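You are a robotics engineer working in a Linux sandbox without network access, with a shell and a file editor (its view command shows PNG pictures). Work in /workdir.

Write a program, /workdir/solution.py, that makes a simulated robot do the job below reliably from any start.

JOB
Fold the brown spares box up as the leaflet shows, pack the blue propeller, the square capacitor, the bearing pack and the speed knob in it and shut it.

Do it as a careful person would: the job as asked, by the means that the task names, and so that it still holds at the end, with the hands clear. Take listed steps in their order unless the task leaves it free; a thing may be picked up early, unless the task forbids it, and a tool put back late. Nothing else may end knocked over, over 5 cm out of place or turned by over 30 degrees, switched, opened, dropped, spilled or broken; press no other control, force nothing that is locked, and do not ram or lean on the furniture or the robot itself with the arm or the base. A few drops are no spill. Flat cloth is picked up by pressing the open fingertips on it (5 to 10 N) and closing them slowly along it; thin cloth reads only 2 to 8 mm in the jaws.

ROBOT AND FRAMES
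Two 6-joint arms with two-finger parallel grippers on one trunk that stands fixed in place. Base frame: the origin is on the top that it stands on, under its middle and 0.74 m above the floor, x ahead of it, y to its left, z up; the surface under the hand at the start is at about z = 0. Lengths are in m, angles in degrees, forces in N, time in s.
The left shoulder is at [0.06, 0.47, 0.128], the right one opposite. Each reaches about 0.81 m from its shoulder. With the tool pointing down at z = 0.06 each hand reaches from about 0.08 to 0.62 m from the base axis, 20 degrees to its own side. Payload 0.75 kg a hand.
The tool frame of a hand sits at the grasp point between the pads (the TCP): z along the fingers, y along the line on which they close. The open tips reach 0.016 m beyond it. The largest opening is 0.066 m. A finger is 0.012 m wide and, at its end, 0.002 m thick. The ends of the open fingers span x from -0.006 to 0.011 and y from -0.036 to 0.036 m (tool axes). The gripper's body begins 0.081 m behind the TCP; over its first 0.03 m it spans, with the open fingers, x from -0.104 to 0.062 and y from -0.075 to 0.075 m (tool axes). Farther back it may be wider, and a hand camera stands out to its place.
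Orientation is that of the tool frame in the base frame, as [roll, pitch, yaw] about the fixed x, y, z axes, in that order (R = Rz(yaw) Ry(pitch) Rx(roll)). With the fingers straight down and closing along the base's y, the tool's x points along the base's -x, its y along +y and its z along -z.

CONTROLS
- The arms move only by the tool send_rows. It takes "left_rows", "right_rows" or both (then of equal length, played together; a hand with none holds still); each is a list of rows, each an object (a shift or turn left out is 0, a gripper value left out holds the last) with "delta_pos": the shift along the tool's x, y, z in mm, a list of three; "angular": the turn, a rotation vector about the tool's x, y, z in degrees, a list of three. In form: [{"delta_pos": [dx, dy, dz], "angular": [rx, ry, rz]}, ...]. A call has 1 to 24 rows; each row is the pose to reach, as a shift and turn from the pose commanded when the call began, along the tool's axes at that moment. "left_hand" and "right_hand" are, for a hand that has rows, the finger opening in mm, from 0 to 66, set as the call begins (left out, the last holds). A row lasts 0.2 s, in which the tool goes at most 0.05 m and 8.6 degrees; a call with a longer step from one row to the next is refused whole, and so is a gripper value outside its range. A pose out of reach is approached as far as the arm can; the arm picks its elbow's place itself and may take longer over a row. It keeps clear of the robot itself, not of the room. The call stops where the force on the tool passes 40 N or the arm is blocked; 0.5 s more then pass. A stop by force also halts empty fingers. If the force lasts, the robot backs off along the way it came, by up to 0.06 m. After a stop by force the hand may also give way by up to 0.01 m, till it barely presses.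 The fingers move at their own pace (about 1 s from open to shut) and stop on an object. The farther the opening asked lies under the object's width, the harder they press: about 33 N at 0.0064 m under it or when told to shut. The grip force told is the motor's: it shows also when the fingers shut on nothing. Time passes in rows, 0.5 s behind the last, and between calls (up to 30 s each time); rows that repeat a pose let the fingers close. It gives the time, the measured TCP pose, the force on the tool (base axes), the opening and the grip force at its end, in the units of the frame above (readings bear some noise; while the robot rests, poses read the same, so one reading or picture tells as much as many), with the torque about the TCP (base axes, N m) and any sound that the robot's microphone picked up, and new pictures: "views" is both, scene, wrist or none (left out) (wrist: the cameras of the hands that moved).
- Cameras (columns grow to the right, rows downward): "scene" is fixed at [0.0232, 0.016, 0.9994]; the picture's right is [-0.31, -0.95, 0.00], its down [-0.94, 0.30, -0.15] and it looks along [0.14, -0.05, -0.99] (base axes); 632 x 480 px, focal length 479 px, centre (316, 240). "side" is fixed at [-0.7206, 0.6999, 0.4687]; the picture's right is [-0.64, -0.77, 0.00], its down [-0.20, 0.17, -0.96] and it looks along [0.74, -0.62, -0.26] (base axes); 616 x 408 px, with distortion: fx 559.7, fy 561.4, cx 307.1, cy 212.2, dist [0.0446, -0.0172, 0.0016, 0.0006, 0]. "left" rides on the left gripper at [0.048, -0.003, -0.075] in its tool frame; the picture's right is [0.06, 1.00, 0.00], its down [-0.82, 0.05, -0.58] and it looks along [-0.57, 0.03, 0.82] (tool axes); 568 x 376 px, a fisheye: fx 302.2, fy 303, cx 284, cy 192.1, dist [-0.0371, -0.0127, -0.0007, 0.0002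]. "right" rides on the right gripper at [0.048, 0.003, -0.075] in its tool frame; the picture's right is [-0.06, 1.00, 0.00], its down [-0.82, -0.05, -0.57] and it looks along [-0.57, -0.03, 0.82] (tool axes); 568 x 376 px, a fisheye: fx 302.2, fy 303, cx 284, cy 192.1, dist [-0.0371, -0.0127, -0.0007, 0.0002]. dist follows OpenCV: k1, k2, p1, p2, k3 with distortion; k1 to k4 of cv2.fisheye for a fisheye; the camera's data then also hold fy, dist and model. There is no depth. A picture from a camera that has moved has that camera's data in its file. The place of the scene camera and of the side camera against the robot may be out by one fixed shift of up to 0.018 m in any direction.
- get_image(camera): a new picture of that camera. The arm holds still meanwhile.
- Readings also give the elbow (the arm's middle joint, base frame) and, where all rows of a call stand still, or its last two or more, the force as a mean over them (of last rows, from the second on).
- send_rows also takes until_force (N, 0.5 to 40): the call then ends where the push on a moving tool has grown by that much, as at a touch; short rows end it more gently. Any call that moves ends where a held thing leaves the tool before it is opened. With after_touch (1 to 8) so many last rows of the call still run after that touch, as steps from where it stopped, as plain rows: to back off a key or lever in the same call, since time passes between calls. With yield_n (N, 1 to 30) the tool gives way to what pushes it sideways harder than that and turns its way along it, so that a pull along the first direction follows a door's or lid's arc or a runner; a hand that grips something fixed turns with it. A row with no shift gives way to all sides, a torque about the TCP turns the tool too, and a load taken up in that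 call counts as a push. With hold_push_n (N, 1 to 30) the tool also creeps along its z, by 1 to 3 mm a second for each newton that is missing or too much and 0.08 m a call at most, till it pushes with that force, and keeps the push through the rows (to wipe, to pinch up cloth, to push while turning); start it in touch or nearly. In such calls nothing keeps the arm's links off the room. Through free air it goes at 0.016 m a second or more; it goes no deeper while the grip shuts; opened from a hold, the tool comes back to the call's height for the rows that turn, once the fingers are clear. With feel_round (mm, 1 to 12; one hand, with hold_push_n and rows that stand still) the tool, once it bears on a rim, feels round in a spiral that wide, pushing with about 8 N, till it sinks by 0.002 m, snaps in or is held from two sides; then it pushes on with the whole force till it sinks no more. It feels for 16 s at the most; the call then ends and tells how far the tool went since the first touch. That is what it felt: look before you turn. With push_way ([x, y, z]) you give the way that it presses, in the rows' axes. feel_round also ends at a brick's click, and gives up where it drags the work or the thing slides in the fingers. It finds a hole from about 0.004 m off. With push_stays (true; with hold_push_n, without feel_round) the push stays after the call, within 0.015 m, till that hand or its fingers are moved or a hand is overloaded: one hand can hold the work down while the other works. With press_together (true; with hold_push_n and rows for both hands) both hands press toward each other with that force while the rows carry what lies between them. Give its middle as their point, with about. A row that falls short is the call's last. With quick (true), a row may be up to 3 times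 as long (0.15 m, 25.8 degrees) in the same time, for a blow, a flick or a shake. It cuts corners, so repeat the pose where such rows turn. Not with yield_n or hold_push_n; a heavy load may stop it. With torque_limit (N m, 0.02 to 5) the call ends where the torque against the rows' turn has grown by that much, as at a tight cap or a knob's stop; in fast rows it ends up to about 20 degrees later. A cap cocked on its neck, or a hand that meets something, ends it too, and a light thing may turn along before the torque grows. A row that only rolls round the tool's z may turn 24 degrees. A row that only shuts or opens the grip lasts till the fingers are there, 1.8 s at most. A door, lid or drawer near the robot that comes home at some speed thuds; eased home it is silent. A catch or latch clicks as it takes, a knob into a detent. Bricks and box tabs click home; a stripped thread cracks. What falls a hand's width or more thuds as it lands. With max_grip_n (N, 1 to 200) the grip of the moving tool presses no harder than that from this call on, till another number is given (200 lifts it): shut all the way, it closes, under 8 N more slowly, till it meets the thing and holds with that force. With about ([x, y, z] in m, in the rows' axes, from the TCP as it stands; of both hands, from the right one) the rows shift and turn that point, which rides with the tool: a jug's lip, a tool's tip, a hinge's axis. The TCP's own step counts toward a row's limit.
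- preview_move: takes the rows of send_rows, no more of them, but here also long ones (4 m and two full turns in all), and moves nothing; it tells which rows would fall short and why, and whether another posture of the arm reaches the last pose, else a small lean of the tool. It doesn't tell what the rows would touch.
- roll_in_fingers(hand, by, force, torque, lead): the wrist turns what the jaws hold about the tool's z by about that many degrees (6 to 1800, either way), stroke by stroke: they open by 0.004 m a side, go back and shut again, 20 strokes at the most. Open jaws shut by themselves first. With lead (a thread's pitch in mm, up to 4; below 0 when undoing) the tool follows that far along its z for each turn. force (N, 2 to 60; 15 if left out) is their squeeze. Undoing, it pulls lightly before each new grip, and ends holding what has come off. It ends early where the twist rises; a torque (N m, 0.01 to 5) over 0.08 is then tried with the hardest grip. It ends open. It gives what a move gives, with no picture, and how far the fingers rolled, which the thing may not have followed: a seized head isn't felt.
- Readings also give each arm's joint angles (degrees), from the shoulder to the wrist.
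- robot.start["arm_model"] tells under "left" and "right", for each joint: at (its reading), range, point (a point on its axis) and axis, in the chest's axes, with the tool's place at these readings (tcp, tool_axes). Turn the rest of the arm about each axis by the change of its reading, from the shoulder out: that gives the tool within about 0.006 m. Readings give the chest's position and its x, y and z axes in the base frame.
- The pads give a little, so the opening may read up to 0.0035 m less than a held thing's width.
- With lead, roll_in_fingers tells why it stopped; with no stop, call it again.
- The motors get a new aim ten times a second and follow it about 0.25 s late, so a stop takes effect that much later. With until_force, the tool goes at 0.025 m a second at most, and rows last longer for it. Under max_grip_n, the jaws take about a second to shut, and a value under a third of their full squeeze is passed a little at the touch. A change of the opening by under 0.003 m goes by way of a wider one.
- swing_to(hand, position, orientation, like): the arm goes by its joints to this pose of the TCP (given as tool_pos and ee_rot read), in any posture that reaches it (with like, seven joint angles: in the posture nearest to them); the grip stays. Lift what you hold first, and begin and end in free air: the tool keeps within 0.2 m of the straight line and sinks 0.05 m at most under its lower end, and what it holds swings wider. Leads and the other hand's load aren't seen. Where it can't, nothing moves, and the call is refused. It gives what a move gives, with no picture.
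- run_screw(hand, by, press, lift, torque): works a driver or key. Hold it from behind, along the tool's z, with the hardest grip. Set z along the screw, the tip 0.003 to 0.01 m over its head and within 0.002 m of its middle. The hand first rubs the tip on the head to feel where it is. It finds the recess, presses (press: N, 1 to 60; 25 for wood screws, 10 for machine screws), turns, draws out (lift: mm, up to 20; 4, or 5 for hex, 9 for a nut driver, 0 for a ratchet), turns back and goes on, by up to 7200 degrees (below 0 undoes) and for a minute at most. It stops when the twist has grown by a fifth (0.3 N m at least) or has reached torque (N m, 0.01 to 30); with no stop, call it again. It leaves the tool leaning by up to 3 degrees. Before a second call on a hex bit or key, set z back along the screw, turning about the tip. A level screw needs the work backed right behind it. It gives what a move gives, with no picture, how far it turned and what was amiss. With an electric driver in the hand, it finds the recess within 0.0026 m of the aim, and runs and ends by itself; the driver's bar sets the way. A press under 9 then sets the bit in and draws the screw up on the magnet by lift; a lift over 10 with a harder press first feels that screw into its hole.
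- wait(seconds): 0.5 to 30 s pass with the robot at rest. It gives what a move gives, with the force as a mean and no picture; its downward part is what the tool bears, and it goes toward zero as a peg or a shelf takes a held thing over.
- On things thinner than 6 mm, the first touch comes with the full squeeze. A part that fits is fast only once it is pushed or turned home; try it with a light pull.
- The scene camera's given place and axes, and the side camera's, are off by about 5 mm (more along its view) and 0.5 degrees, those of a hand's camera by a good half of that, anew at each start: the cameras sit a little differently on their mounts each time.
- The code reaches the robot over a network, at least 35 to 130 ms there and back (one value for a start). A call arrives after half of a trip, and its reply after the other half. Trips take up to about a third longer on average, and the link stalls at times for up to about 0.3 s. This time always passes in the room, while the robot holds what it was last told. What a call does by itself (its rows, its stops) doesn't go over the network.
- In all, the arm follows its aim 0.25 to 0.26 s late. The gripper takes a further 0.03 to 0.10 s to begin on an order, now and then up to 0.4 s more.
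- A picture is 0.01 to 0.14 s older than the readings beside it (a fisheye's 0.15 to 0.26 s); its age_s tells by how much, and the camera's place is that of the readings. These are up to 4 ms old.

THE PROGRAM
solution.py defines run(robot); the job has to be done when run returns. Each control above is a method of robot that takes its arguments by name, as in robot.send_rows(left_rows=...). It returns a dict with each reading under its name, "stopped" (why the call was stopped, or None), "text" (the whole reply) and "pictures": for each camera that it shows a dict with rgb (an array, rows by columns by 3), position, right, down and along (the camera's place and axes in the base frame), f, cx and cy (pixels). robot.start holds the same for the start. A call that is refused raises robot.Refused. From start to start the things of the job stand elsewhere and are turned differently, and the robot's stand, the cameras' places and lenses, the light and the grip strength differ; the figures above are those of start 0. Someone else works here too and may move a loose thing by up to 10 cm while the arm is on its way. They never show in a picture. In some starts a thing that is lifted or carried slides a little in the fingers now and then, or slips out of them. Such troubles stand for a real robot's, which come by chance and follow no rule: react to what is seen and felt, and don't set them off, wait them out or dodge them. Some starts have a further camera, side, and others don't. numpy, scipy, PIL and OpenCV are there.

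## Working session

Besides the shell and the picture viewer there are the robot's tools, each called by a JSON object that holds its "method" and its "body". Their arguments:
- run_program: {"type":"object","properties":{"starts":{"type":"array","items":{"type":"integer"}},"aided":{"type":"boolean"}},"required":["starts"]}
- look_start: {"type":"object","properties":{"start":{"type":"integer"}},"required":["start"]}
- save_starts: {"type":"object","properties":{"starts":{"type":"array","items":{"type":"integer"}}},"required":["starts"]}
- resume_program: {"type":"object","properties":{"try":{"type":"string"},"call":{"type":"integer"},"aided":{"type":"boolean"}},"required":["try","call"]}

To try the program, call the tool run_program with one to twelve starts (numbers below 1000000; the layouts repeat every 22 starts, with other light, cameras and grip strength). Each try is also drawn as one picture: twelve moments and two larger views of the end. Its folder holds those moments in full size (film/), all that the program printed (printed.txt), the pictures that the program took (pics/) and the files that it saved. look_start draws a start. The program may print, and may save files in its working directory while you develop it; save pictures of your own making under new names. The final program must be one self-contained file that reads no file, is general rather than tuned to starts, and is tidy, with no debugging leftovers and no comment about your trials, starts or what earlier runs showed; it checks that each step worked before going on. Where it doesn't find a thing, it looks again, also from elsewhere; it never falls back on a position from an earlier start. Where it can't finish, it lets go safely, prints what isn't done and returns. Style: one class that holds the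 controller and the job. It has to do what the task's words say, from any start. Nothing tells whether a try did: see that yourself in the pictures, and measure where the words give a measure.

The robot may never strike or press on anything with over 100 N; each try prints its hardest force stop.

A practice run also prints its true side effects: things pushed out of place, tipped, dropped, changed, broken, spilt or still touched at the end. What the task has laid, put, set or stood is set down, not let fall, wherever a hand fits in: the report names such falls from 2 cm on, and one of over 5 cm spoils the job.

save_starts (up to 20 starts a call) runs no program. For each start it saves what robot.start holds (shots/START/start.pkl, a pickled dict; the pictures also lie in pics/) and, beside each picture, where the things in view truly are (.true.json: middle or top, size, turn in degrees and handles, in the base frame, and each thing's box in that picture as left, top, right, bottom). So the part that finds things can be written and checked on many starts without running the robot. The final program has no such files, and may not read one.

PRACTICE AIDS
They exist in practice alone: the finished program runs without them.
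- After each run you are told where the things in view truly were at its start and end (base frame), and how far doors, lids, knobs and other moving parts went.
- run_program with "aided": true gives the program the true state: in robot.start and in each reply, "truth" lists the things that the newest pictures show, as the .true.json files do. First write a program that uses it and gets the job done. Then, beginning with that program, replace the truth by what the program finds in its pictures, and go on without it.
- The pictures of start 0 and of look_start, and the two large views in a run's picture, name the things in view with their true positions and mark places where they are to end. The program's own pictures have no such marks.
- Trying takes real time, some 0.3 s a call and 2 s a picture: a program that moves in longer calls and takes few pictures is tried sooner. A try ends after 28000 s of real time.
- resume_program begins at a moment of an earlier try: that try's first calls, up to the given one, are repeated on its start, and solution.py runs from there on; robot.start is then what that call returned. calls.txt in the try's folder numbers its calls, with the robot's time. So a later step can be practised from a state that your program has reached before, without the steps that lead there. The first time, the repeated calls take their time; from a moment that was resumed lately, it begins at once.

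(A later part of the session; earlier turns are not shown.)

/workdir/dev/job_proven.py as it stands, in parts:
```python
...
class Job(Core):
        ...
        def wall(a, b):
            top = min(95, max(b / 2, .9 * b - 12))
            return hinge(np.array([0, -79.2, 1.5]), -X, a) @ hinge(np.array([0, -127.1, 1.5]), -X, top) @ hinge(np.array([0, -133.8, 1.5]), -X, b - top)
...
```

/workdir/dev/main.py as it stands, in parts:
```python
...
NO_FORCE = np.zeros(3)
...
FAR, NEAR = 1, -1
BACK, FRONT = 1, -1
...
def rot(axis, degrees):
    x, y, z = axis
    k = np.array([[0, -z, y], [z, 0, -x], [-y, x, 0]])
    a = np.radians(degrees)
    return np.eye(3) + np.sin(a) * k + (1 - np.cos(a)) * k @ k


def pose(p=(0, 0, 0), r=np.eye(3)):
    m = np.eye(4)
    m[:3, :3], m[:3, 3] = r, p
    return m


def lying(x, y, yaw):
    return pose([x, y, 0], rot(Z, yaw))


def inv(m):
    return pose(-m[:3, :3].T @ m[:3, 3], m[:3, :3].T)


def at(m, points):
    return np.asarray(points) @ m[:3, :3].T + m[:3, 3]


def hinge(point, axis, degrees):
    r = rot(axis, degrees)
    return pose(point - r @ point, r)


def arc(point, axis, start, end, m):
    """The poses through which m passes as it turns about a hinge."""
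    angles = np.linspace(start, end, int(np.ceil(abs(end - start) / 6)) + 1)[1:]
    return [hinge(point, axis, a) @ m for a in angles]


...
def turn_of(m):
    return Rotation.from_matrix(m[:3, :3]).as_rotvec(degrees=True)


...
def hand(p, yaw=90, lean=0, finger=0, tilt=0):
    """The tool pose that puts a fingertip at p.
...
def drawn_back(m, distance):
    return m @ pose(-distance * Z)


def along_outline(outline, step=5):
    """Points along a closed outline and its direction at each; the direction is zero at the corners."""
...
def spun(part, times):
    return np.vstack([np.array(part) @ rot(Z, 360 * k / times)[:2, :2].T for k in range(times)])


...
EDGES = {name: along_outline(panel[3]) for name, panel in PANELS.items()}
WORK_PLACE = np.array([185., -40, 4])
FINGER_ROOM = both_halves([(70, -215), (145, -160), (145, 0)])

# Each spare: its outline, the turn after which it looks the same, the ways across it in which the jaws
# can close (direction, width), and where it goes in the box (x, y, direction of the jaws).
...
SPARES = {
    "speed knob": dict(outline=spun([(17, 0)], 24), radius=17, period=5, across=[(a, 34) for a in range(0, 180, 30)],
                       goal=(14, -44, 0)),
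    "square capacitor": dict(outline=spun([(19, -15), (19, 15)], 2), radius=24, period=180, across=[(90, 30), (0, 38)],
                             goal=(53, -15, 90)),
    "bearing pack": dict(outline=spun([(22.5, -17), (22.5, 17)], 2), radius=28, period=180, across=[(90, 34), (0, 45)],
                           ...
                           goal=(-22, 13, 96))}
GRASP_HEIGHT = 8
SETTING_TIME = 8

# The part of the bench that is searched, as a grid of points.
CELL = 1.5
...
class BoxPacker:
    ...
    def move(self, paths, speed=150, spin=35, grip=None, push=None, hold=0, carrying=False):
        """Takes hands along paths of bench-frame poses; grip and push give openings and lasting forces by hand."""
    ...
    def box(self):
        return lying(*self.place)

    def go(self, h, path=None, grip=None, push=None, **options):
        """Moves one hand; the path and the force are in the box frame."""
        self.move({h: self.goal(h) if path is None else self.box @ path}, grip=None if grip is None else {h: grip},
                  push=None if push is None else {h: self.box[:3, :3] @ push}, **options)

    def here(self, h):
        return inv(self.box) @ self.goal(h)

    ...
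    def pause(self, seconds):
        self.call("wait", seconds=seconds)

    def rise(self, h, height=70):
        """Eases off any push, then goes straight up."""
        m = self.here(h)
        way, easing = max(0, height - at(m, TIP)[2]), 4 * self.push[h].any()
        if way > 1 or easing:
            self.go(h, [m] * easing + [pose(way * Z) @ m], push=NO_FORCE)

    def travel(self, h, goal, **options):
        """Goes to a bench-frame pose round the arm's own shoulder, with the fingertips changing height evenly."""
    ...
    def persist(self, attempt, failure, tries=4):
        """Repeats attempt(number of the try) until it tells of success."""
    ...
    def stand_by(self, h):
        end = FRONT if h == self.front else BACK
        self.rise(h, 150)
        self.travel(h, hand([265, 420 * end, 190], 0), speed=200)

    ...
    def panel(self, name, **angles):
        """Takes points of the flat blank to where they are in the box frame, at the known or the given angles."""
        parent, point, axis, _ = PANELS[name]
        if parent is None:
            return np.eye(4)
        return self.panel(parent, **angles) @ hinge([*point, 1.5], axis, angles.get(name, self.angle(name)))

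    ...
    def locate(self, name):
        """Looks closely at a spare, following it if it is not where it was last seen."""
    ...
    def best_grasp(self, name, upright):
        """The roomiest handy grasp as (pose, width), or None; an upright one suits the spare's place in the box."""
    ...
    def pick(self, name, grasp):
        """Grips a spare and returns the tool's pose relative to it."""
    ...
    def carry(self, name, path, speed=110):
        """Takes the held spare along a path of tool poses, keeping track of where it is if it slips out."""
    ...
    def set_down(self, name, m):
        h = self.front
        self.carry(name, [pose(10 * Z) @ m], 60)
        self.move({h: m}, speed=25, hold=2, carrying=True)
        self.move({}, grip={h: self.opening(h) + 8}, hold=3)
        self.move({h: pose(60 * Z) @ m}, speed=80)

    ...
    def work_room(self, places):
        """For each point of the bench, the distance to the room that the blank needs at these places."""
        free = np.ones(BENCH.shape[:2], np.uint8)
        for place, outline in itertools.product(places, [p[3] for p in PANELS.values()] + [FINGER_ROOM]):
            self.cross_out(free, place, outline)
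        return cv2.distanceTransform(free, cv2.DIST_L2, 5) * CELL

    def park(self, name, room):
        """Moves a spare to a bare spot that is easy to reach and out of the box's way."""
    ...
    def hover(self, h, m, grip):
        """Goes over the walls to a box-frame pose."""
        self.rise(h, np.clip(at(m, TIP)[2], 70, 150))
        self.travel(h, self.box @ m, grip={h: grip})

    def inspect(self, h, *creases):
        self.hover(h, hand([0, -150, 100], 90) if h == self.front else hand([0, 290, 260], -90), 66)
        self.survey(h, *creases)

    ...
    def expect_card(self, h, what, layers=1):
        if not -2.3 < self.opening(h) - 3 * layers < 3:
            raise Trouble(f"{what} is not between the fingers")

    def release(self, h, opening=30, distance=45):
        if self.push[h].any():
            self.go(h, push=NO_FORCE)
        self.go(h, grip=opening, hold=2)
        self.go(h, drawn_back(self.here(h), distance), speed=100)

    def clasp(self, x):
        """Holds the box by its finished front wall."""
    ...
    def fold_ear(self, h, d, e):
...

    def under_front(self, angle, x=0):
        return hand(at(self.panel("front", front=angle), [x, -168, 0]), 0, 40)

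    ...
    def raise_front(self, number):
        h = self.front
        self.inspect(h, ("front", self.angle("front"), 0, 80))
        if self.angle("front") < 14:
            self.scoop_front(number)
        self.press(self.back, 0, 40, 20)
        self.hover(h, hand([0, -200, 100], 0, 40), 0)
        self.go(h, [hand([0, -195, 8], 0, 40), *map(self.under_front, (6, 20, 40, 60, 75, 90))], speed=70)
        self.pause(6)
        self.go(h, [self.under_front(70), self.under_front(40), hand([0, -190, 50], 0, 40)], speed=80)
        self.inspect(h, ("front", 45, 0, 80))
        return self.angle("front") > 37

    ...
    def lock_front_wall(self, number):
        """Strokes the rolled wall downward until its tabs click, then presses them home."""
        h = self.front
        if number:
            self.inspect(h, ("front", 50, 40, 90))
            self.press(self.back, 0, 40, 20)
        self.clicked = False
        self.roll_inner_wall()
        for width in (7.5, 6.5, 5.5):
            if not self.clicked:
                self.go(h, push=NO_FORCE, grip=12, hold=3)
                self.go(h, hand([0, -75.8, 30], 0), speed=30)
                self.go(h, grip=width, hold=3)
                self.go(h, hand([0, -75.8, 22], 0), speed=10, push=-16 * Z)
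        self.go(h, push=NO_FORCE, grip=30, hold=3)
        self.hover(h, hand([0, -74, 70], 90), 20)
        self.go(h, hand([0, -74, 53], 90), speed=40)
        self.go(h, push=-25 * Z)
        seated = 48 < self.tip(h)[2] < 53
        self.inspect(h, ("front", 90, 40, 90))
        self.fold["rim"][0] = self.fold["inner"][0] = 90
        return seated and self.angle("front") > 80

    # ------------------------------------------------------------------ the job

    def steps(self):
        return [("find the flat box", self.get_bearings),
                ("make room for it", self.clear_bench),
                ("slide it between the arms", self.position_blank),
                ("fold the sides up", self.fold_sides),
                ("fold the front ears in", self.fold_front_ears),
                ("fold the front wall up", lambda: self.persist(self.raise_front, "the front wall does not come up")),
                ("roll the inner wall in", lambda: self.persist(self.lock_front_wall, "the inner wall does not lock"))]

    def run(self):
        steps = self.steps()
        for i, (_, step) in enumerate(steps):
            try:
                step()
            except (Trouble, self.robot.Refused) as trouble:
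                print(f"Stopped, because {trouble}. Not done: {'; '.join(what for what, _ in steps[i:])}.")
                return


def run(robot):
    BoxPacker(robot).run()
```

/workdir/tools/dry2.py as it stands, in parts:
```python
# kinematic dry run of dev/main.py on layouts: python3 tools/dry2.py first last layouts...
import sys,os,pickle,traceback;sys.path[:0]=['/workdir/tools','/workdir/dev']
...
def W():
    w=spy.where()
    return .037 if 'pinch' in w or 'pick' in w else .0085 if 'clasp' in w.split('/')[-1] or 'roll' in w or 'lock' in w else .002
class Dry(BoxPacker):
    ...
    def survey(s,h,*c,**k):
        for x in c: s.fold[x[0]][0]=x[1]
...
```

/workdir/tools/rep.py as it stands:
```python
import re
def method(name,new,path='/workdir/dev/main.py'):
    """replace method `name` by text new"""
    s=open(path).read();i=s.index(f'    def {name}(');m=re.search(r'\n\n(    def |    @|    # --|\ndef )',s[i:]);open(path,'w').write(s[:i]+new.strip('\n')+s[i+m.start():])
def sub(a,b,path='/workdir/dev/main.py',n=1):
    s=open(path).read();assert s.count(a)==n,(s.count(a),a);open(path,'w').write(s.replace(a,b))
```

{"method": "resume_program", "body": {"try": "056_start7", "call": 357, "aided": true}}

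```text
start 7: the program ran to its end; ended at 599 s after 69 calls; force stops 0; side effects: spares box is still touched; picture: runs/057_start7/film.png
truly, at the start (base frame, m): brown spares box middle [0.056, -0.184, 0.002], turned -174.0 degrees; blue propeller middle [0.238, 0.221, 0.01], turned -103.0 degrees; brown spares box inside top [0.056, -0.185, 0.003], turned -174.0 degrees; square capacitor middle [0.035, 0.174, 0.009], turned -134.0 degrees; bearing pack middle [0.184, 0.355, 0.009], turned -24.0 degrees; speed knob middle [0.127, 0.255, 0.009], turned 18.0 degrees; brown spares box left lid wing middle [0.176, -0.377, 0.002], turned to 0.0 degrees (shut 90.0, open 0.0); marker pen middle [0.48, 0.35, 0.009], turned -78.0 degrees; brown spares box left back ear middle [0.176, -0.275, 0.002], turned to 0.0 degrees (shut 90.0, open 0.0); leaflet middle [0.442, -0.115, 0.133], turned -97.0 degrees; brown spares box lid middle [0.076, -0.384, 0.002], turned to 0.0 degrees (shut 90.0, open 0.0); desk calendar middle [0.56, 0.21, 0.065], turned -98.0 degrees; brown spares box left side middle [0.166, -0.173, 0.002], turned to 0.0 degrees (shut 90.0, open 0.0); brown spares box back wall middle [0.066, -0.286, 0.002], turned to -0.0 degrees (shut 90.0, open 0.0)
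truly, at the end (base frame, m): brown spares box middle [0.18, 0.027, 0.001], turned 177.0 degrees; blue propeller middle [0.276, 0.294, 0.01], turned -103.0 degrees; brown spares box inside top [0.18, 0.026, 0.003], turned 177.0 degrees; square capacitor middle [0.061, 0.269, 0.009], turned -134.0 degrees; bearing pack middle [0.184, 0.355, 0.009], turned -24.0 degrees; speed knob middle [0.15, 0.296, 0.009], turned 17.0 degrees; brown spares box back wall middle [0.174, -0.076, 0.002], turned to 0.4 degrees (shut 90.0, open 0.0); brown spares box left side middle [0.267, 0.022, 0.026], turned to 89.2 degrees (shut 90.0, open 0.0); brown spares box left back ear middle [0.261, -0.08, 0.025], turned to -0.4 degrees (shut 90.0, open 0.0); brown spares box wall top middle [0.185, 0.103, 0.05], turned to 90.2 degrees (shut 90.0, open 0.0); brown spares box right side middle [0.094, 0.033, 0.026], turned to 89.2 degrees (shut 90.0, open 0.0); brown spares box right back ear middle [0.087, -0.07, 0.025], turned to -0.7 degrees (shut 90.0, open 0.0); brown spares box front wall middle [0.185, 0.107, 0.026], turned to 89.4 degrees (shut 90.0, open 0.0); brown spares box inner wall middle [0.184, 0.099, 0.026], turned to 88.9 degrees (shut 90.0, open 0.0); brown spares box left front ear middle [0.242, 0.1, 0.026], turned to 89.6 degrees (shut 90.0, open 0.0); brown spares box right front ear middle [0.127, 0.107, 0.026], turned to 89.6 degrees (shut 90.0, open 0.0)
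truly, parts that move: brown spares box left lid wing turns from 90 (shut) to 0 (open) degrees: 0 at the start, 0 to 0.1 on the way, 0.1 at the end; brown spares box left back ear turns from 90 (shut) to 0 (open) degrees: 0 at the start, -0.4 to 0 on the way, -0.4 at the end; brown spares box lid turns from 90 (shut) to 0 (open) degrees: 0 at the start, -0.2 to 0 on the way, -0 at the end; brown spares box left side turns from 90 (shut) to 0 (open) degrees: 0 at the start, 0 to 91.7 on the way, 89.2 at the end; brown spares box back wall turns from 90 (shut) to 0 (open) degrees: -0 at the start, -0.2 to 0.4 on the way, 0.4 at the end; brown spares box right back ear turns from 90 (shut) to 0 (open) degrees: -0.7 at the start, -0.7 to -0.7 on the way, -0.7 at the end; brown spares box inner wall turns from 90 (shut) to 0 (open) degrees: 0.2 at the start, 0.2 to 111.4 on the way, 88.9 at the end; brown spares box wall top turns from 90 (shut) to 0 (open) degrees: -0.1 at the start, -0.1 to 97.7 on the way, 90.2 at the end
```

```bash
cd /workdir && tools/o | cut -c1-170 | tail -n +8 | head -50
```

```text
379 roll_inner_wall:1017 tip [ -1.1 -61.2  25. ] d [-1.1  0.4 -1.8] w 38.9 err [-1.  -0.9  0.1] WT=96 fFE=90 nFE=90
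382 roll_inner_wall:1017 tip [ -0.8 -63.9  19.6] d [-0.8  0.5 -1.1] w 33.3 err [-1.  -0.9  0.1] IW=46
385 roll_inner_wall:1017 tip [ -0.4 -66.4  14.5] d [-0.4  1.3 -1.5] w 25.5 err [-1.  -1.   0.1] IW=58
388 roll_inner_wall:1019 tip [ -0.9 -66.4   8.7] d [-0.9  1.6 -1.3] w 27.4 err [-1.  -0.9  0.1] 
391 roll_inner_wall:1020 tip [ -0.7 -74.2   9.6] d [-0.7  0.8  0.6] w 8.1 err [-1. -1. -0.] fS=88 IW=111 WT=69 nS=88
394 paused tip [ -0.7 -74.2   9.6] d [-0.7  0.8  0.6] w 8.1 err [-1. -1. -0.] 
394 card? the rolled front wall w 8.1
397 lock_front_wall:1034 tip [ -0.2 -74.1   9.6] d [-0.2  0.9  0.6] w 12.6 err [-1. -1. -0.] IW=108
400 lock_front_wall:1035 tip [ -1.7 -74.8  28.4] d [-1.7  1.  -1.6] w 12.6 err [-1.  -1.2  0. ] 
403 lock_front_wall:1036 tip [ -1.4 -74.2  29.1] d [-1.4  1.6 -0.9] w 8.5 err [-0.9 -0.8  0. ] WT=72
   TEXT 404 ['heard: click, click'] lock_front_wall:1037
406 lock_front_wall:1037 tip [ -1.8 -74.3  27.5] d [-1.8  1.5  5.5] w 8.9 err [-0.9 -0.8  0.1] IW=100 WT=81
409 lock_front_wall:1038 tip [ -3.  -82.5  11.8] d [ -3.   -6.7 -10.2] w 29.6 err [-0.9 -0.8  0.1] IW=96
412 rise:386 tip [ -0.1 -75.9  69.9] d [-0.1 -0.1 -0.1] w 29.6 err [-0.9 -0.8  0.1] 
416 lock_front_wall:1040 tip [ -0.3 -73.8  53.4] d [-0.3  0.2  0.4] w 19.6 err [-0.9 -0.8  0.1] 
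419 lock_front_wall:1041 tip [ -1.  -74.4  50.8] d [-1.  -0.4 -2.2] w 19.6 err [-0.8 -0.8  0.1] IW=89 WT=90
422 rise:386 tip [ -1.  -74.1 101.3] d [-1.  -0.1  1.3] w 19.6 err [-0.8 -0.8  0.1] 
426 survey [61 86] front~88 err [-0.8  0.3  0.1] 
== 6 roll the inner wall in @426 t=599 real=69
04:56:24
```

```bash
cd /workdir && cat dev/clear.py; grep -h "" runs/051*/out.txt | cut -c1-200 | tail -22; grep -h "" runs/042*/out.txt | cut -c1-190 | head -12
```

```text
from core import *
from scipy.spatial import cKDTree
def slab(a,b,step=7):
    P=[]
    for t in np.linspace(0,1,int(abs(a[4]-b[4])/step)+2):
        x0,x1,y0,y1,z=np.array(a)*(1-t)+np.array(b)*t
        P+=[(x,y,z) for x in np.linspace(x0,x1,int((x1-x0)/step)+2) for y in np.linspace(y0,y1,int((y1-y0)/step)+2) if t in(0,1) or x in(x0,x1) or y in(y0,y1)]
    return np.array(P)
FING=np.vstack([slab((-1,7.5,0,2,16.6),(-22,20,4,24,-40)),slab((-22,20,4,24,-40),(-29,31,0,28,-62)),slab((-20,20,0,28,-62),(-20,20,0,42,-100))])
BODY=np.vstack([slab((-25,25,-52,52,-81),(-25,25,-52,52,-150),10),slab((-104,-25,-22,22,-81),(-104,-25,-22,22,-140),10),slab((30,62,-15,15,-60),(25,62,-15,15,-110),10)])
def cloud(k,h,q,w):
    M,P,_=k.chain(h,q);f=FING+[0,w/2,0];g=at(M,np.vstack([f,f*[1,-1,1],BODY]))
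    line=np.vstack([np.linspace(a,b,20) for a,b in((at(M,[0,0,-150]),P[4]),(P[4],P[2]),(P[2],P[1]))])
    return g,line,min(at(M,BODY)[:,2].min(),np.linalg.norm(P[4]-P[1])-200)
POST=np.linspace([0,0,0],[-60,0,500],60)
def gaps(k,q,w):
    (a,la,za),(b,lb,zb)=[cloud(k,h,q[h],w[h]) for h in HANDS];d=lambda p,r:cKDTree(p).query(r)[0].min()
    return min(d(a,b),d(a,lb)-35,d(b,la)-35,d(la,lb)-70),min(d(a,POST),d(b,POST),d(la,POST)-35,d(lb,POST)-35)-15,min(za,zb)
369  box [181.1 -19.    0. ] 2.9 t0 FL=76? IW=92 WT=87 LID=12? RW=90? LW=82? LBE=93 BW=28 RBE=94
379 t=580 55 l tip [ 3.7 61.5 58. ] err [ 0.4  1.  -0.6] F [-2.1  8.1  1.4] w 65.7 box [181.2 -17.8   1.5] 3.0 t1 FL=76 IW=92 WT=87 LID=54 RW=90 LW=90 LBE=93 BW=91 RBE=94
== DONE lidup at call 379
385 t=585 67 r tip [ -0.2 -94.7  85.4] err [-0.2 -1.1 -2.6] F [ 1.3  3.7 -1.1] w 30.0 box [181.1 -23.1   0. ] 3.0 t0 FL=76 IW=92? WT=87 LID=63 RW=90 LW=90 LBE=93 BW=91 RBE=94
388 t=587 tuck r tip [ -0.4 -64.   78.8] err [-0.4 -2.4 -4.3] F [-1.9 -6.9  0.8] w 30.0 box [181.1 -23.3   0. ] 3.0 t0 FL=112 IW=92 WT=87 LID=64 RW=90 LW=90 LBE=93 BW=91 RBE=94
391 t=589 78 r tip [  0.9 -66.7  56.5] err [ 0.9 -3.1 -4.5] F [-0.4 -0.6  2.7] w 30.0 box [181.9 -26.3   0. ] 3.3 t0 FL=122 IW=92? WT=87 LID=76 RW=90 LW=90 LBE=93 BW=91 RBE=94
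394 t=591 85 r tip [  1.  -67.7  55.4] err [ 1.  -4.1 -5.6] F [ 0.8 -1.9  2.1] w 30.0 box [182.2 -26.7   0. ] 3.3 t0 FL=133 IW=92? WT=87 LID=80 RW=90 LW=90 LBE=93 BW=91 RBE=94
397 t=592 83 r tip [ -1.1 -98.5  81.2] err [-1.1  0.1 -1.9] F [ 1.7  3.9 -2.1] w 30.0 box [182.2 -29.5   0. ] 3.1 t0 FL=94 IW=92? WT=87 LID=84 RW=90 LW=90 LBE=93 BW=89 RBE=94
400 t=594 90 l tip [ 4.9 48.9 42.2] err [ 1.6 -0.7 -0.9] F [-0.2  2.1  7.2] w 66.0 box [182.1 -29.2   0. ] 3.0 t0 FL=86 IW=92 WT=87 LID=94 RW=90 LW=90? LBE=93 BW=88 RBE=93
405 t=609 held r tip [ -2.3 -54.8  51.8] err [-2.3 -1.7 -5. ] F [ 0.9  0.5 12.7] w 30.0 box [181.7 -29.4   0. ] 3.2 t0 FL=85 IW=92 WT=87 LID=95 RW=90 LW=90? LBE=93 BW=88 RBE=92
408 t=612 back free r tip [ -2.3 -54.8  51.9] err [-2.3 -1.7 -4.9] F [ 0.5  0.6 11.3] w 30.0 box [181.7 -29.3   0. ] 3.1 t0 FL=85 IW=92 WT=87 LID=95 RW=90 LW=90 LBE=93? BW=88 RBE=92?
411 t=614 free r tip [ -1.5 -52.8 160.5] err [-1.5  0.3 -2.3] F [ 0.4  0.2 -2.5] w 30.0 box [181.4 -29.8   0. ] 3.1 t0 FL=85 IW=92 WT=87 LID=94 RW=90? LW=90 LBE=92 BW=88 RBE=92
413  box [181.4 -29.8   0. ] 3.1 t0 FL=85 IW=92 WT=87 LID=94 RW=90? LW=90 LBE=92 BW=88 RBE=92
== DONE shut at call 413
254  box [183.   -9.1  -0. ] 0.8 t0 IW=92 LBE=93? RBE=94?
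258  box [184.3 -30.6  -0. ] 1.2 t0 IW=92 LBE=93? RBE=94?
262 t=376 tilt r tip [  1.3 -97.7  29.2] err [-0.6 -2.8 -3. ] F [2.6 4.4 5.5] w 8.5 box [183.  -47.   43.5] 1.4 t33 IW=92 LBE=93? BW=-2 RBE=94
266 t=381 grip l tip [  3.7 235.4 203.6] err [ 0.4  0.  -2.2] F [ 1.2 -1.1  1.1] w 1.9 box [182.8 -47.4  43.7] 1.4 t33 IW=92 LBE=93? BW=-2 RBE=94?
271 t=384 free r tip [   2.6 -118.2   64. ] err [ 0.6 -0.9 -1.3] F [ 2.6  4.1 -1.3] w 29.5 box [182.7 -47.1  42.4] 1.5 t32 IW=92 WT=87 LBE=93? RBE=94?
277 t=392 down l tip [  4.6 236.3 153.4] err [1.3 1.3 0.3] F [-0.1  6.   5. ] w 1.9 box [182.9 -24.8  -1. ] 1.4 t0 FL=-7 IW=92 WT=87 LBE=93 BW=21 RBE=94
278  box [182.9 -24.8  -1. ] 1.4 t0 FL=-7 IW=92 WT=87 LBE=93 BW=21 RBE=94
281 t=393 60 l tip [  6.3 188.  189.8] err [ 3.   0.1 -0. ] F [-0.1  3.4 -6.5] w 1.9 box [183.  -24.5  -1. ] 1.5 t0 FL=-12 IW=92 WT=87 LBE=93 BW=43 RBE=94
284 t=395 78 l tip [  5.3 125.1 215.5] err [2.  0.7 1.3] F [-0.4  5.2 -6.6] w 2.1 box [183.  -24.1  -1. ] 1.5 t0 FL=-12 IW=92 WT=87 LBE=93 BW=63 RBE=94
287 t=397 96 l tip [  3.7  57.3 220. ] err [0.4 0.8 2.2] F [-1.7  9.1 -6.7] w 1.9 box [183. -24.  -1.] 1.4 t0 FL=-12 IW=92 WT=87 LBE=93 BW=82 RBE=94
292 free box [182.9 -23.1  -1. ] 1.6 t0 IW=92 WT=87 LBE=93 BW=40 RBE=94
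== DONE bwall at call 292
```

```bash
cd /workdir && grep -n "def axes" -A5 dev/core.py; cat > /tmp/t.py <<'EOF'
import sys;sys.path.insert(0,'/workdir/dev')
from main import *
from scipy.optimize import minimize
from scipy.spatial.distance import cdist
N=list(SPARES);O=[along_outline(SPARES[n]['outline'],1.5)[0] for n in N]
def gaps(v):
    P=[at(lying(v[2*i],v[2*i+1],v[8]*(i==3)),O[i])[:,:2] for i in range(4)]
    g=[cdist(P[i],P[j]).min() for i in range(4) for j in range(i)]
    for p in P: g+=[80-p[:,0].max(),80+p[:,0].min(),p[:,1].min()+67,71-p[:,1].max()]
    return np.array(g+[74+3-(v[5]+41),v[3]-39+71+3])
for y0 in (0,-15,15,30,-30,60):
  r=minimize(lambda v:-v[9],[10,-44,53,-22,51,26,-28,13,y0,1],constraints=dict(type='ineq',fun=lambda v:gaps(v)-v[9]),method='SLSQP');print(r.x.round(1))
EOF
python3 /tmp/t.py
```

```text
65:def axes(z, y):
66-    z = unit(z)
67-    y = unit(np.asarray(y, float) - z * (z @ y))
68-    return np.array([np.cross(y, z), y, z]).T
69-
70-
[ -4.7 -42.8  52.8 -21.6  50.3  28.2 -31.3   1.   -4.3   7.2]
[ 10.  -43.   53.  -22.   50.5  27.8 -31.4   5.5  -4.3   7. ]
[ 10.  -36.9  53.9 -27.9  50.8  11.  -31.7  12.7  -4.3   6.7]
[ -3.5  52.8  27.  -30.7  13.8  26.1 -24.  -14.6 181.8   0.8]
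[ 10.9 -42.4  53.1 -22.   50.8  20.  -31.7   9.3  -4.3   6.7]
[ 12.4 -44.9  53.  -22.   51.1  26.  -22.6  14.   58.2   0.9]
```

```bash
cd /workdir && PYTHONPATH=tools python3 - <<'EOF'
from rep import *
sub('''        self.hover(h, hand([0, -200, 100], 0, 40), 0)
        self.go(h, [hand([0, -195, 8], 0, 40), *map(self.under_front, (6, 20, 40, 60, 75, 90))], speed=70)''','''        self.hover(h, hand([40, -200, 100], 0, 40), 0)
        self.go(h, [hand([40, -195, 8], 0, 40), *map(self.under_front, (6, 20, 40, 60, 75, 90))], speed=70)''')
sub('hand([0, -190, 50], 0, 40)','hand([40, -190, 50], 0, 40)')
sub('def under_front(self, angle, x=0)','def under_front(self, angle, x=40)')
sub('''                self.go(h, push=NO_FORCE, grip=12, hold=3)
''','''                self.go(h, grip=12, hold=3)
''')
sub('''speed=10, push=-16 * Z)
        self.go(h, push=NO_FORCE, grip=30, hold=3)
''','''speed=10, push=-16 * Z)
                self.go(h, hand([0, -75.8, 28], 0), push=NO_FORCE)
        self.go(h, grip=30, hold=3)
''')
sub('''        self.inspect(h, ("front", 90, 40, 90))
        self.fold["rim"][0] = self.fold["inner"][0] = 90
        return seated and self.angle("front") > 80
''','''        self.fold["rim"][0] = self.fold["inner"][0] = 90
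        self.rise(self.back)
        self.inspect(h, ("front", 90, 40, 90))
        return seated and self.angle("front") > 80

    def fold_back_ears(self):
        def fold(_):
            self.inspect(self.front)
            self.clasp(-55 * d)
            folded = self.fold_ear(self.back, d, BACK)
            self.release(self.front)
            return folded

        self.hover(self.back, hand([0, 200, 100], 0), 66)
        for d in (FAR, NEAR):
            self.persist(fold, "a back ear does not stay in")

    # ------------------------------------------------------------------ the lid

    def inspect_lid(self, *creases):
        self.inspect(self.back, ("back", self.angle("back"), 0, 70), ("lid", self.angle("lid"), 0, 70), *creases)
        return self.angle("back"), self.angle("lid")

    def raise_back(self, number):
        """The front hand tips the box forward; the back hand takes the flap and pulls the back wall up, taut."""
        def tipped(angle):
            return hinge([0, -80.7, 0], X, angle)

        def flap(tip, back, lag=0):
            return tipped(tip) @ self.panel("lid", back=back, lid=0) @ hand([0, 296, 1.5], 0, -90 - lag)

        def floor(tip, z):
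            return tipped(tip) @ hand([0, 25, z], 0, 25 - 0.6 * tip)

        f, h = self.front, self.back
        slope = np.clip(np.dot(self.inspect_lid(), [1, 0.8]), 0, 34)
        tip = 34 - slope
        self.inspect(f)
        self.clasp(0)
        self.go(h, drawn_back(hand([0, 290, 260], -90), 0))
        self.travel(h, self.box @ hand([0, 300, 200], 0, -10))
        self.go(h, drawn_back(flap(tip, slope - 2), 45))
        self.go(f, [tipped(a) @ self.here(f) for a in np.linspace(0, tip, 7)], spin=20)
        self.go(h, flap(tip, slope - 2), speed=60)
        self.go(h, grip=0, hold=5)
        self.expect_card(h, "the flap")
        self.release(f)
        self.go(f, floor(tip, 60), grip=0)
        self.go(f, floor(tip, 5), speed=60)
        stages = np.linspace([tip, slope], [0, 44], 7)
        self.move({f: [self.box @ floor(t, 3) for t, _ in stages], h: [self.box @ flap(*stage) for stage in stages]},
                  speed=50, push={f: self.box[:3, :3] @ [0, -3, -12], h: self.box[:3, :3] @ [0, 3.5, 3.5]})
        self.go(f, push=-25 * Z)
        for back in (60, 78, 96, 105):
            self.go(h, [flap(0, back - 9, 8), flap(0, back, 8)], push=rot(X, back + 15) @ Y * 6)
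        self.pause(SETTING_TIME)
        self.go(h, [flap(0, back) for back in (95, 85, 75, 65, 58)], push=NO_FORCE)
        self.release(h, 50, 50)
        self.rise(f)
        self.fold["back"][0], self.fold["lid"][0] = 44, 8
        return self.inspect_lid()[0] > 30

    @staticmethod
    def at_wing(d, x, y, z):
        """The pose, on the flat blank, of jaws that come over a wing's corner and close across the lid's plane."""
        p = np.array([d * x, y, z])
        return hinge(p, Z, -35 * d) @ hand(p, 90 - 90 * d, -90)

    def turn_wing(self, d):
        h, lid, m, crease = self.back, self.panel("lid"), self.at_wing(d, 102, 240, 1.5), ([d * 81.7, 0, 1.5], -d * Y)
        self.go(h, [ABOVE_LID, lid @ pose(70 * Z) @ drawn_back(m, 60), lid @ drawn_back(m, 50)], grip=50)
        self.go(h, lid @ m, speed=70)
        self.go(h, grip=0, hold=5)
        self.expect_card(h, "the wing")
        self.go(h, lid @ arc(*crease, 0, 130, m))
        self.pause(SETTING_TIME)
        self.go(h, lid @ arc(*crease, 130, 80, m))
        self.release(h, 30, 70)
        self.go(h, ABOVE_LID)

    def crimp_wing(self, d, end):
        """Squeezes a standing wing down toward the lid, with one finger under the lid."""
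        h, lid = self.back, self.panel("lid")

        def jaws(angle, opening):
            out, _, up = rot(-Y, angle) @ [29, 0, -1.5]
            return lid @ self.at_wing(d, 81.7 + out, 225, 1.5 + up - opening / 2)

        above = pose(50 * lid[:3, 2]) @ drawn_back(jaws(72, 58), 75)
        self.go(h, [ABOVE_LID, above, drawn_back(jaws(72, 58), 65)], grip=58)
        self.go(h, [jaws(72, 58), jaws(100, 58), jaws(122, 58)], speed=40)
        for angle in (122, 135, (135 + end) / 2, end):
            opening = 29 * np.sin(np.radians(angle)) + 2.5
            self.go(h, jaws(angle, opening), grip=opening, speed=30, push=-4 * d * X)
        self.pause(SETTING_TIME)
        self.go(h, jaws(100, 50), grip=50, push=NO_FORCE, speed=40)
        self.go(h, [drawn_back(jaws(72, 50), 65), above, ABOVE_LID])

    def fold_wings(self):
        def fold(number):
            if self.angle(wing) < 66:
                self.turn_wing(d)
                self.inspect_lid((wing, 76, 0, 100))
            else:
                self.crimp_wing(d, min(158 + 3 * number, 168))
                self.inspect_lid((wing, 90, 0, 100))
            return self.angle(wing) > 87

        for d in (FAR, NEAR):
            wing = "wing", d
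            self.persist(fold, "a wing does not stay in", 8)

    def fold_flap(self, number):
        """Turns the flap in.  It is left short of square, so that it will spring against the front wall."""
        h, back, m = self.back, self.inspect_lid(("flap", self.angle("flap"), 0, 90))[0], hand([0, 299, 1.5], 0, -90)

        def behind(back, flap, lean, opening):
            return hand(at(self.panel("flap", back=back, flap=flap), [0, 302, 0]), 0, lean, opening / 2)

        self.go(h, [ABOVE_LID, self.panel("flap") @ drawn_back(m, 60)], grip=60)
        self.go(h, self.panel("flap") @ m, speed=70)
        self.go(h, grip=0, hold=5)
        self.expect_card(h, "the flap")
        self.go(h, [self.panel("flap", back=b, flap=f) @ m for b, f in np.linspace([back, self.angle("flap")], [22, 88], 12)])
        self.go(h, behind(24, 100, 10, 14), grip=14)
        self.go(h, behind(28, 110, -5, 50), grip=50, hold=2)
        self.go(h, [behind(30, f, -5, 50) for f in (120, 130, 138 + 4 * number)], speed=40)
        self.pause(SETTING_TIME)
        self.go(h, [behind(32, f, -5, 50) for f in (110, 80, 60)], speed=40)
        self.release(h, 50, 50)
        self.inspect_lid(("flap", 76, 0, 100))
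        return self.angle("flap") > 62

    def pack(self, name):
        h, spare = self.front, SPARES[name]
        self.inspect(h)
        self.locate(name)
        grasp = self.best_grasp(name, upright=True)
        if grasp is None:
            self.park(name, self.work_room([self.place]))
            return False
        held, (x, y, yaw) = self.pick(name, grasp), spare["goal"]
        m = min((pose(3 * Z) @ lying(x, y, yaw + turn) @ held for turn in range(0, 360, spare["period"])),
                key=lambda m: abs(turn_of(inv(m) @ hand(Z, spare["hand"]))[2]))
        way = [pose([0.6 * x, y, z], m[:3, :3]) for y, z in ((-100 - spare["radius"], 35), (-95 - spare["radius"], 70),
                                                             (0.4 * y, 70), (0.4 * y, 38))]
        self.carry(name, [pose(27 * Z) @ grasp[0], *self.box @ way, self.box @ pose(25 * Z) @ m])
        self.set_down(name, self.box @ m)
        self.rise(h, 110)
        self.locate(name)
        outline = at(inv(self.box) @ lying(*self.spares[name]), np.insert(spare["outline"], 2, 0, 1))
        return (abs(outline) < [82, 70, 1]).all()

    def pack_spares(self):
        self.stand_by(self.back)
        for name in SPARES:
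            self.persist(lambda _: self.pack(name), f"the {name} is not in the box", 8)

    def astride(self, lid, gap=3):
        """Open jaws with one fingertip behind the upright back wall and the other on the lid."""
        frame, p = self.panel("lid", back=90, lid=lid), np.array([0, 80.6 + gap, 35])
        crease, along = at(frame, [0, 127.1, 0]) - p, frame[:3, 1]
        span = crease + along * (np.sqrt((crease @ along) ** 2 - crease @ crease + 66 ** 2) - crease @ along)
        return hand(p, 0, np.degrees(np.arctan(span[2] / span[1])), 33)

    def shut_lid(self, number):
        """The back hand swings the lid over while the front hand first holds the box and then tucks the flap in."""
        def behind(back, lid, radius, lean, opening=0):
            return hand(at(self.panel("lid", back=back, lid=lid), [0, 127.1 + radius, 0]), 0, lean, -opening / 2)

        def before(y, z, lean=55):
            return hand([0, y, z], 90, lean)

        f, h = self.front, self.back
        back, lid = self.inspect_lid()
        self.inspect(f)
        self.hover(f, before(-75, 80, 50), 30)
        self.go(f, before(-73, 55, 50), speed=40)
        self.go(f, push=-12 * Z)
        self.go(h, [ABOVE_LID, behind(back, lid - 8, 180, -30), behind(back, lid - 8, 135, -40)], grip=0)
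        self.go(h, [behind(60, 10, 125, -45), behind(88, 15, 125, -35), behind(90, 35, 100, -42)], speed=100)
        self.go(h, behind(90, 40, 45, -42, 66), speed=50, grip=66)
        self.go(h, [self.astride(44, 10), self.astride(55), self.astride(60)], speed=35)
        self.go(f, push=NO_FORCE)
        self.go(f, [before(-85, 60), before(-95, 85)])
        self.go(h, self.astride(69), speed=20)
        self.go(f, before(-63, 80), speed=30)
        self.move({f: self.box @ before(-65, 58), h: self.box @ self.astride(82, 1)}, speed=20)
        self.go(h, self.astride(88, 1), speed=20)
        self.go(f, [before(-75, 60), before(-100, 80)])
        self.go(h, self.astride(90, 1), speed=20, push=-4 * Z)
        self.go(f, [before(-55, 75, 30), before(-55, 50, 30)], speed=30)
        self.pause(12)
        self.rise(h, 160)
        self.rise(f, 100)
        self.pause(5)
        self.fold["flap"][0] = 86
        self.inspect(f, ("back", 89, 40, 90), ("lid", 91, 30, 90))
        return self.angle("back") > 80 and self.angle("back") + self.angle("lid") > 175
''')
sub('''        self.go(h, drawn_back(hand([0, 290, 260], -90), 0))
''','')
sub('''"the inner wall does not lock"))]''','''"the inner wall does not lock")),
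                ("fold the back ears in", self.fold_back_ears),
                ("fold the back wall up", lambda: self.persist(self.raise_back, "the back wall does not come up")),
                ("fold the wings in", self.fold_wings),
                ("fold the flap in", lambda: self.persist(self.fold_flap, "the flap does not stay in")),
                ("pack the spares", self.pack_spares),
                ("shut the lid", lambda: self.persist(self.shut_lid, "the lid does not stay shut"))]''')
sub("SETTING_TIME = 8\n","SETTING_TIME = 8\nABOVE_LID = hand([0, 230, 270], 0, -20)\n")
s=open('dev/main.py').read()
i=s.index('# Each spare: its outline');j=s.index('GRASP_HEIGHT = 8')
s=s[:i]+'''# Each spare: its outline, the turn after which it looks the same, the ways across it in which the jaws can
# close (direction, width), its place in the box (x, y, yaw) and the yaw at which the hand has room there.
BLADE = [(12, -6), (33, -17), (43, -21), (50, -15), (53.5, 0), (51, 14), (46, 24), (39, 26), (30, 20), (21, 8),
         (12, 6), (6.5, 11.3)]
SPARES = {
    "speed knob": dict(outline=spun([(17, 0)], 24), radius=17, period=5, across=[(a, 34) for a in range(0, 180, 30)],
                       goal=(5, -42, 0), hand=90),
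    "square capacitor": dict(outline=spun([(19, -15), (19, 15)], 2), radius=24, period=180, across=[(90, 30), (0, 38)],
                             goal=(53, -22, 0), hand=0),
    "bearing pack": dict(outline=spun([(22.5, -17), (22.5, 17)], 2), radius=28, period=180, across=[(90, 34), (0, 45)],
                         goal=(50, 27, 0), hand=0),
    "blue propeller": dict(outline=spun(BLADE, 3), radius=54, period=120, across=[(a, 26) for a in (36, 156, 96)],
                           goal=(-31, 4, -4), hand=30)}
'''+s[j:]
open('dev/main.py','w').write(s)
EOF
python3 - <<'EOF'
d=open('/workdir/tools/dry2.py').read()
d=d.replace("""    return .037 if 'pinch' in w or 'pick' in w else""","""    return .037 if 'pinch' in w or 'pick' in w else""")
open('/workdir/tools/dry2.py','w').write(d)
EOF
python3 tools/dry2.py 5 12 7
```

```text
# 7    no posture [ 75.9  44.4  21.3  -1.4 121.1  79.3] [  0.  23. 211.]
FAIL   line 1255, in <lambda>;  File "/workdir/tools/dry2.py", line 47, in persist;  line 1098, in raise_back;  line 370, in go;  line 336, in move;  line 317, in plan_rows;main.Trouble: the right hand cannot reach its pose [raise_back:1098/plan_rows:317];
t 355 pics 0
    table/shoulder=6 lock_front_wall:1032/roll_inner_wall:1007
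    arms=11 lock_front_wall:1046/rise:387
    arms=11 lock_front_wall:1047/inspect:853/hover:849/rise:387
```

```bash
cd /workdir && PYTHONPATH=tools python3 - <<'EOF'
from rep import *
sub('''        for back in (60, 78, 96, 105):
            self.go(h, [flap(0, back - 9, 8), flap(0, back, 8)], push=rot(X, back + 15) @ Y * 6)''','''        for back in (62, 81, 100):
            self.go(h, [flap(0, back - 9, 8), flap(0, back, 10)], push=rot(X, back + 15) @ Y * 6)''')
sub('(95, 85, 75, 65, 58)','(90, 80, 70, 60, 53)')
sub('''        self.inspect(f)
        self.clasp(0)
''','''        self.shift_box()
''')
sub('''    def raise_back(self, number):''','''    def shift_box(self):
        """Takes hold of the front wall and slides the box to where the back hand reaches all of the lid."""
        self.inspect(self.front)
        self.clasp(0)
        self.go(self.front, push=NO_FORCE)
        m, self.place = self.here(self.front), LID_PLACE.copy()
        self.go(self.front, m, speed=40, spin=10)
        self.go(self.front, push=-10 * Z)
        self.survey(self.front)

    def raise_back(self, number):''')
sub("WORK_PLACE = np.array([185., -40, 4])\n","WORK_PLACE = np.array([185., -40, 4])\nLID_PLACE = np.array([183., -22, 3])\n")
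sub('''        self.rise(self.back)
        self.inspect(h, ("front", 90, 40, 90))
''','''        self.inspect(h, ("front", 90, 40, 90))
''')
EOF
python3 tools/dry2.py 6 12 7
```

```text
# 7 t 852 pics 33
    table/shoulder=6 lock_front_wall:1033/roll_inner_wall:1008
    leaflet=1 fold_wings:1163/fold:1154/turn_wing:1123
    leaflet=3 fold_wings:1163/fold:1154/turn_wing:1124
    leaflet=3 fold_wings:1163/fold:1154/turn_wing:1125
    leaflet=11 fold_wings:1163/fold:1154/turn_wing:1127
    leaflet=0 fold_wings:1163/fold:1157/crimp_wing:1142
    leaflet=-1 fold_wings:1163/fold:1157/crimp_wing:1143
    leaflet=15 fold_wings:1163/fold:1157/crimp_wing:1148
    leaflet=2 fold_wings:1163/fold:1157/crimp_wing:1149
    arms=14 shut_lid:1244
    arms=14 shut_lid:1246/rise:388
```

```bash
cd /workdir && sed -i 's/hinge(p, Z, -35 \* d)/hinge(p, Z, -25 * d)/; s/81.7 + out, 225,/81.7 + out, 240,/' dev/main.py && python3 tools/dry2.py 8 12 7 6 18 2 3 4 11 12 14 16 21 2>&1 | cut -c1-200 | grep -v "arms=14 shut"; tools/m "7,12,load='057_start7',watch=('raise_back','shut')"
```

```text
# 7 t 610 pics 33
# 6 t 610 pics 33
    leaflet=14 fold_wings:1163/fold:1154/turn_wing:1123
    leaflet=12 fold_wings:1163/fold:1154/turn_wing:1124
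    leaflet=12 fold_wings:1163/fold:1154/turn_wing:1125
# 18 t 612 pics 33
# 2 t 610 pics 33
# 3 t 612 pics 33
# 4 t 612 pics 33
# 11 t 610 pics 33
# 12 t 610 pics 33
# 14 t 610 pics 33
# 16 t 612 pics 33
# 21 t 613 pics 33
```

{"method": "resume_program", "body": {"try": "057_start7", "call": 426, "aided": true}}

```text
start 7: the program ran to its end; ended at 982 s after 286 calls; force stops 1, the hardest at 43 N; side effects: none; picture: runs/058_start7/film.png
truly, at the start (base frame, m): brown spares box middle [0.056, -0.184, 0.002], turned -174.0 degrees; blue propeller middle [0.238, 0.221, 0.01], turned -103.0 degrees; brown spares box inside top [0.056, -0.185, 0.003], turned -174.0 degrees; square capacitor middle [0.035, 0.174, 0.009], turned -134.0 degrees; bearing pack middle [0.184, 0.355, 0.009], turned -24.0 degrees; speed knob middle [0.127, 0.255, 0.009], turned 18.0 degrees; brown spares box left lid wing middle [0.176, -0.377, 0.002], turned to 0.0 degrees (shut 90.0, open 0.0); marker pen middle [0.48, 0.35, 0.009], turned -78.0 degrees; brown spares box left back ear middle [0.176, -0.275, 0.002], turned to 0.0 degrees (shut 90.0, open 0.0); leaflet middle [0.442, -0.115, 0.133], turned -97.0 degrees; brown spares box lid middle [0.076, -0.384, 0.002], turned to 0.0 degrees (shut 90.0, open 0.0); desk calendar middle [0.56, 0.21, 0.065], turned -98.0 degrees; brown spares box left side middle [0.166, -0.173, 0.002], turned to 0.0 degrees (shut 90.0, open 0.0); brown spares box back wall middle [0.066, -0.286, 0.002], turned to -0.0 degrees (shut 90.0, open 0.0)
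truly, at the end (base frame, m): brown spares box middle [0.161, 0.019, 0.002], turned 168.0 degrees; blue propeller middle [0.276, 0.294, 0.01], turned -103.0 degrees; brown spares box inside top [0.161, 0.018, 0.003], turned 168.0 degrees; square capacitor middle [0.061, 0.269, 0.009], turned -134.0 degrees; bearing pack middle [0.184, 0.355, 0.009], turned -24.0 degrees; speed knob middle [0.15, 0.296, 0.009], turned 17.0 degrees; brown spares box left lid wing middle [0.215, -0.144, 0.105], turned to 72.5 degrees (shut 90.0, open 0.0); brown spares box lid flap middle [0.115, -0.194, 0.165], turned to -3.0 degrees (shut 90.0, open 0.0); brown spares box lid middle [0.127, -0.137, 0.092], turned to 10.0 degrees (shut 90.0, open 0.0); brown spares box left back ear middle [0.204, -0.065, 0.026], turned to 93.8 degrees (shut 90.0, open 0.0); brown spares box back wall middle [0.141, -0.075, 0.018], turned to 42.0 degrees (shut 90.0, open 0.0); leaflet middle [0.451, -0.118, 0.133], turned -96.0 degrees; brown spares box right lid wing middle [0.029, -0.118, 0.094], turned to 0.1 degrees (shut 90.0, open 0.0); brown spares box left side middle [0.246, 0.001, 0.026], turned to 89.2 degrees (shut 90.0, open 0.0); brown spares box right back ear middle [0.087, -0.04, 0.025], turned to 94.4 degrees (shut 90.0, open 0.0); brown spares box wall top middle [0.177, 0.094, 0.05], turned to 85.4 degrees (shut 90.0, open 0.0)
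truly, parts that move: brown spares box left lid wing turns from 90 (shut) to 0 (open) degrees: 0 at the start, -0.1 to 123.5 on the way, 72.5 at the end; brown spares box left back ear turns from 90 (shut) to 0 (open) degrees: 0 at the start, -0.4 to 158.5 on the way, 93.8 at the end; brown spares box lid turns from 90 (shut) to 0 (open) degrees: 0 at the start, -0.7 to 14.5 on the way, 10 at the end; brown spares box left side turns from 90 (shut) to 0 (open) degrees: 0 at the start, 0 to 91.7 on the way, 89.2 at the end; brown spares box back wall turns from 90 (shut) to 0 (open) degrees: -0 at the start, -0.5 to 90.7 on the way, 42 at the end; brown spares box inner wall turns from 90 (shut) to 0 (open) degrees: 1.4 at the start, 1.4 to 111.4 on the way, 93.7 at the end; brown spares box wall top turns from 90 (shut) to 0 (open) degrees: 1.4 at the start, 1.4 to 97.7 on the way, 85.4 at the end; brown spares box right side turns from 90 (shut) to 0 (open) degrees: 83.3 at the start, 83 to 91 on the way, 90.1 at the end
```

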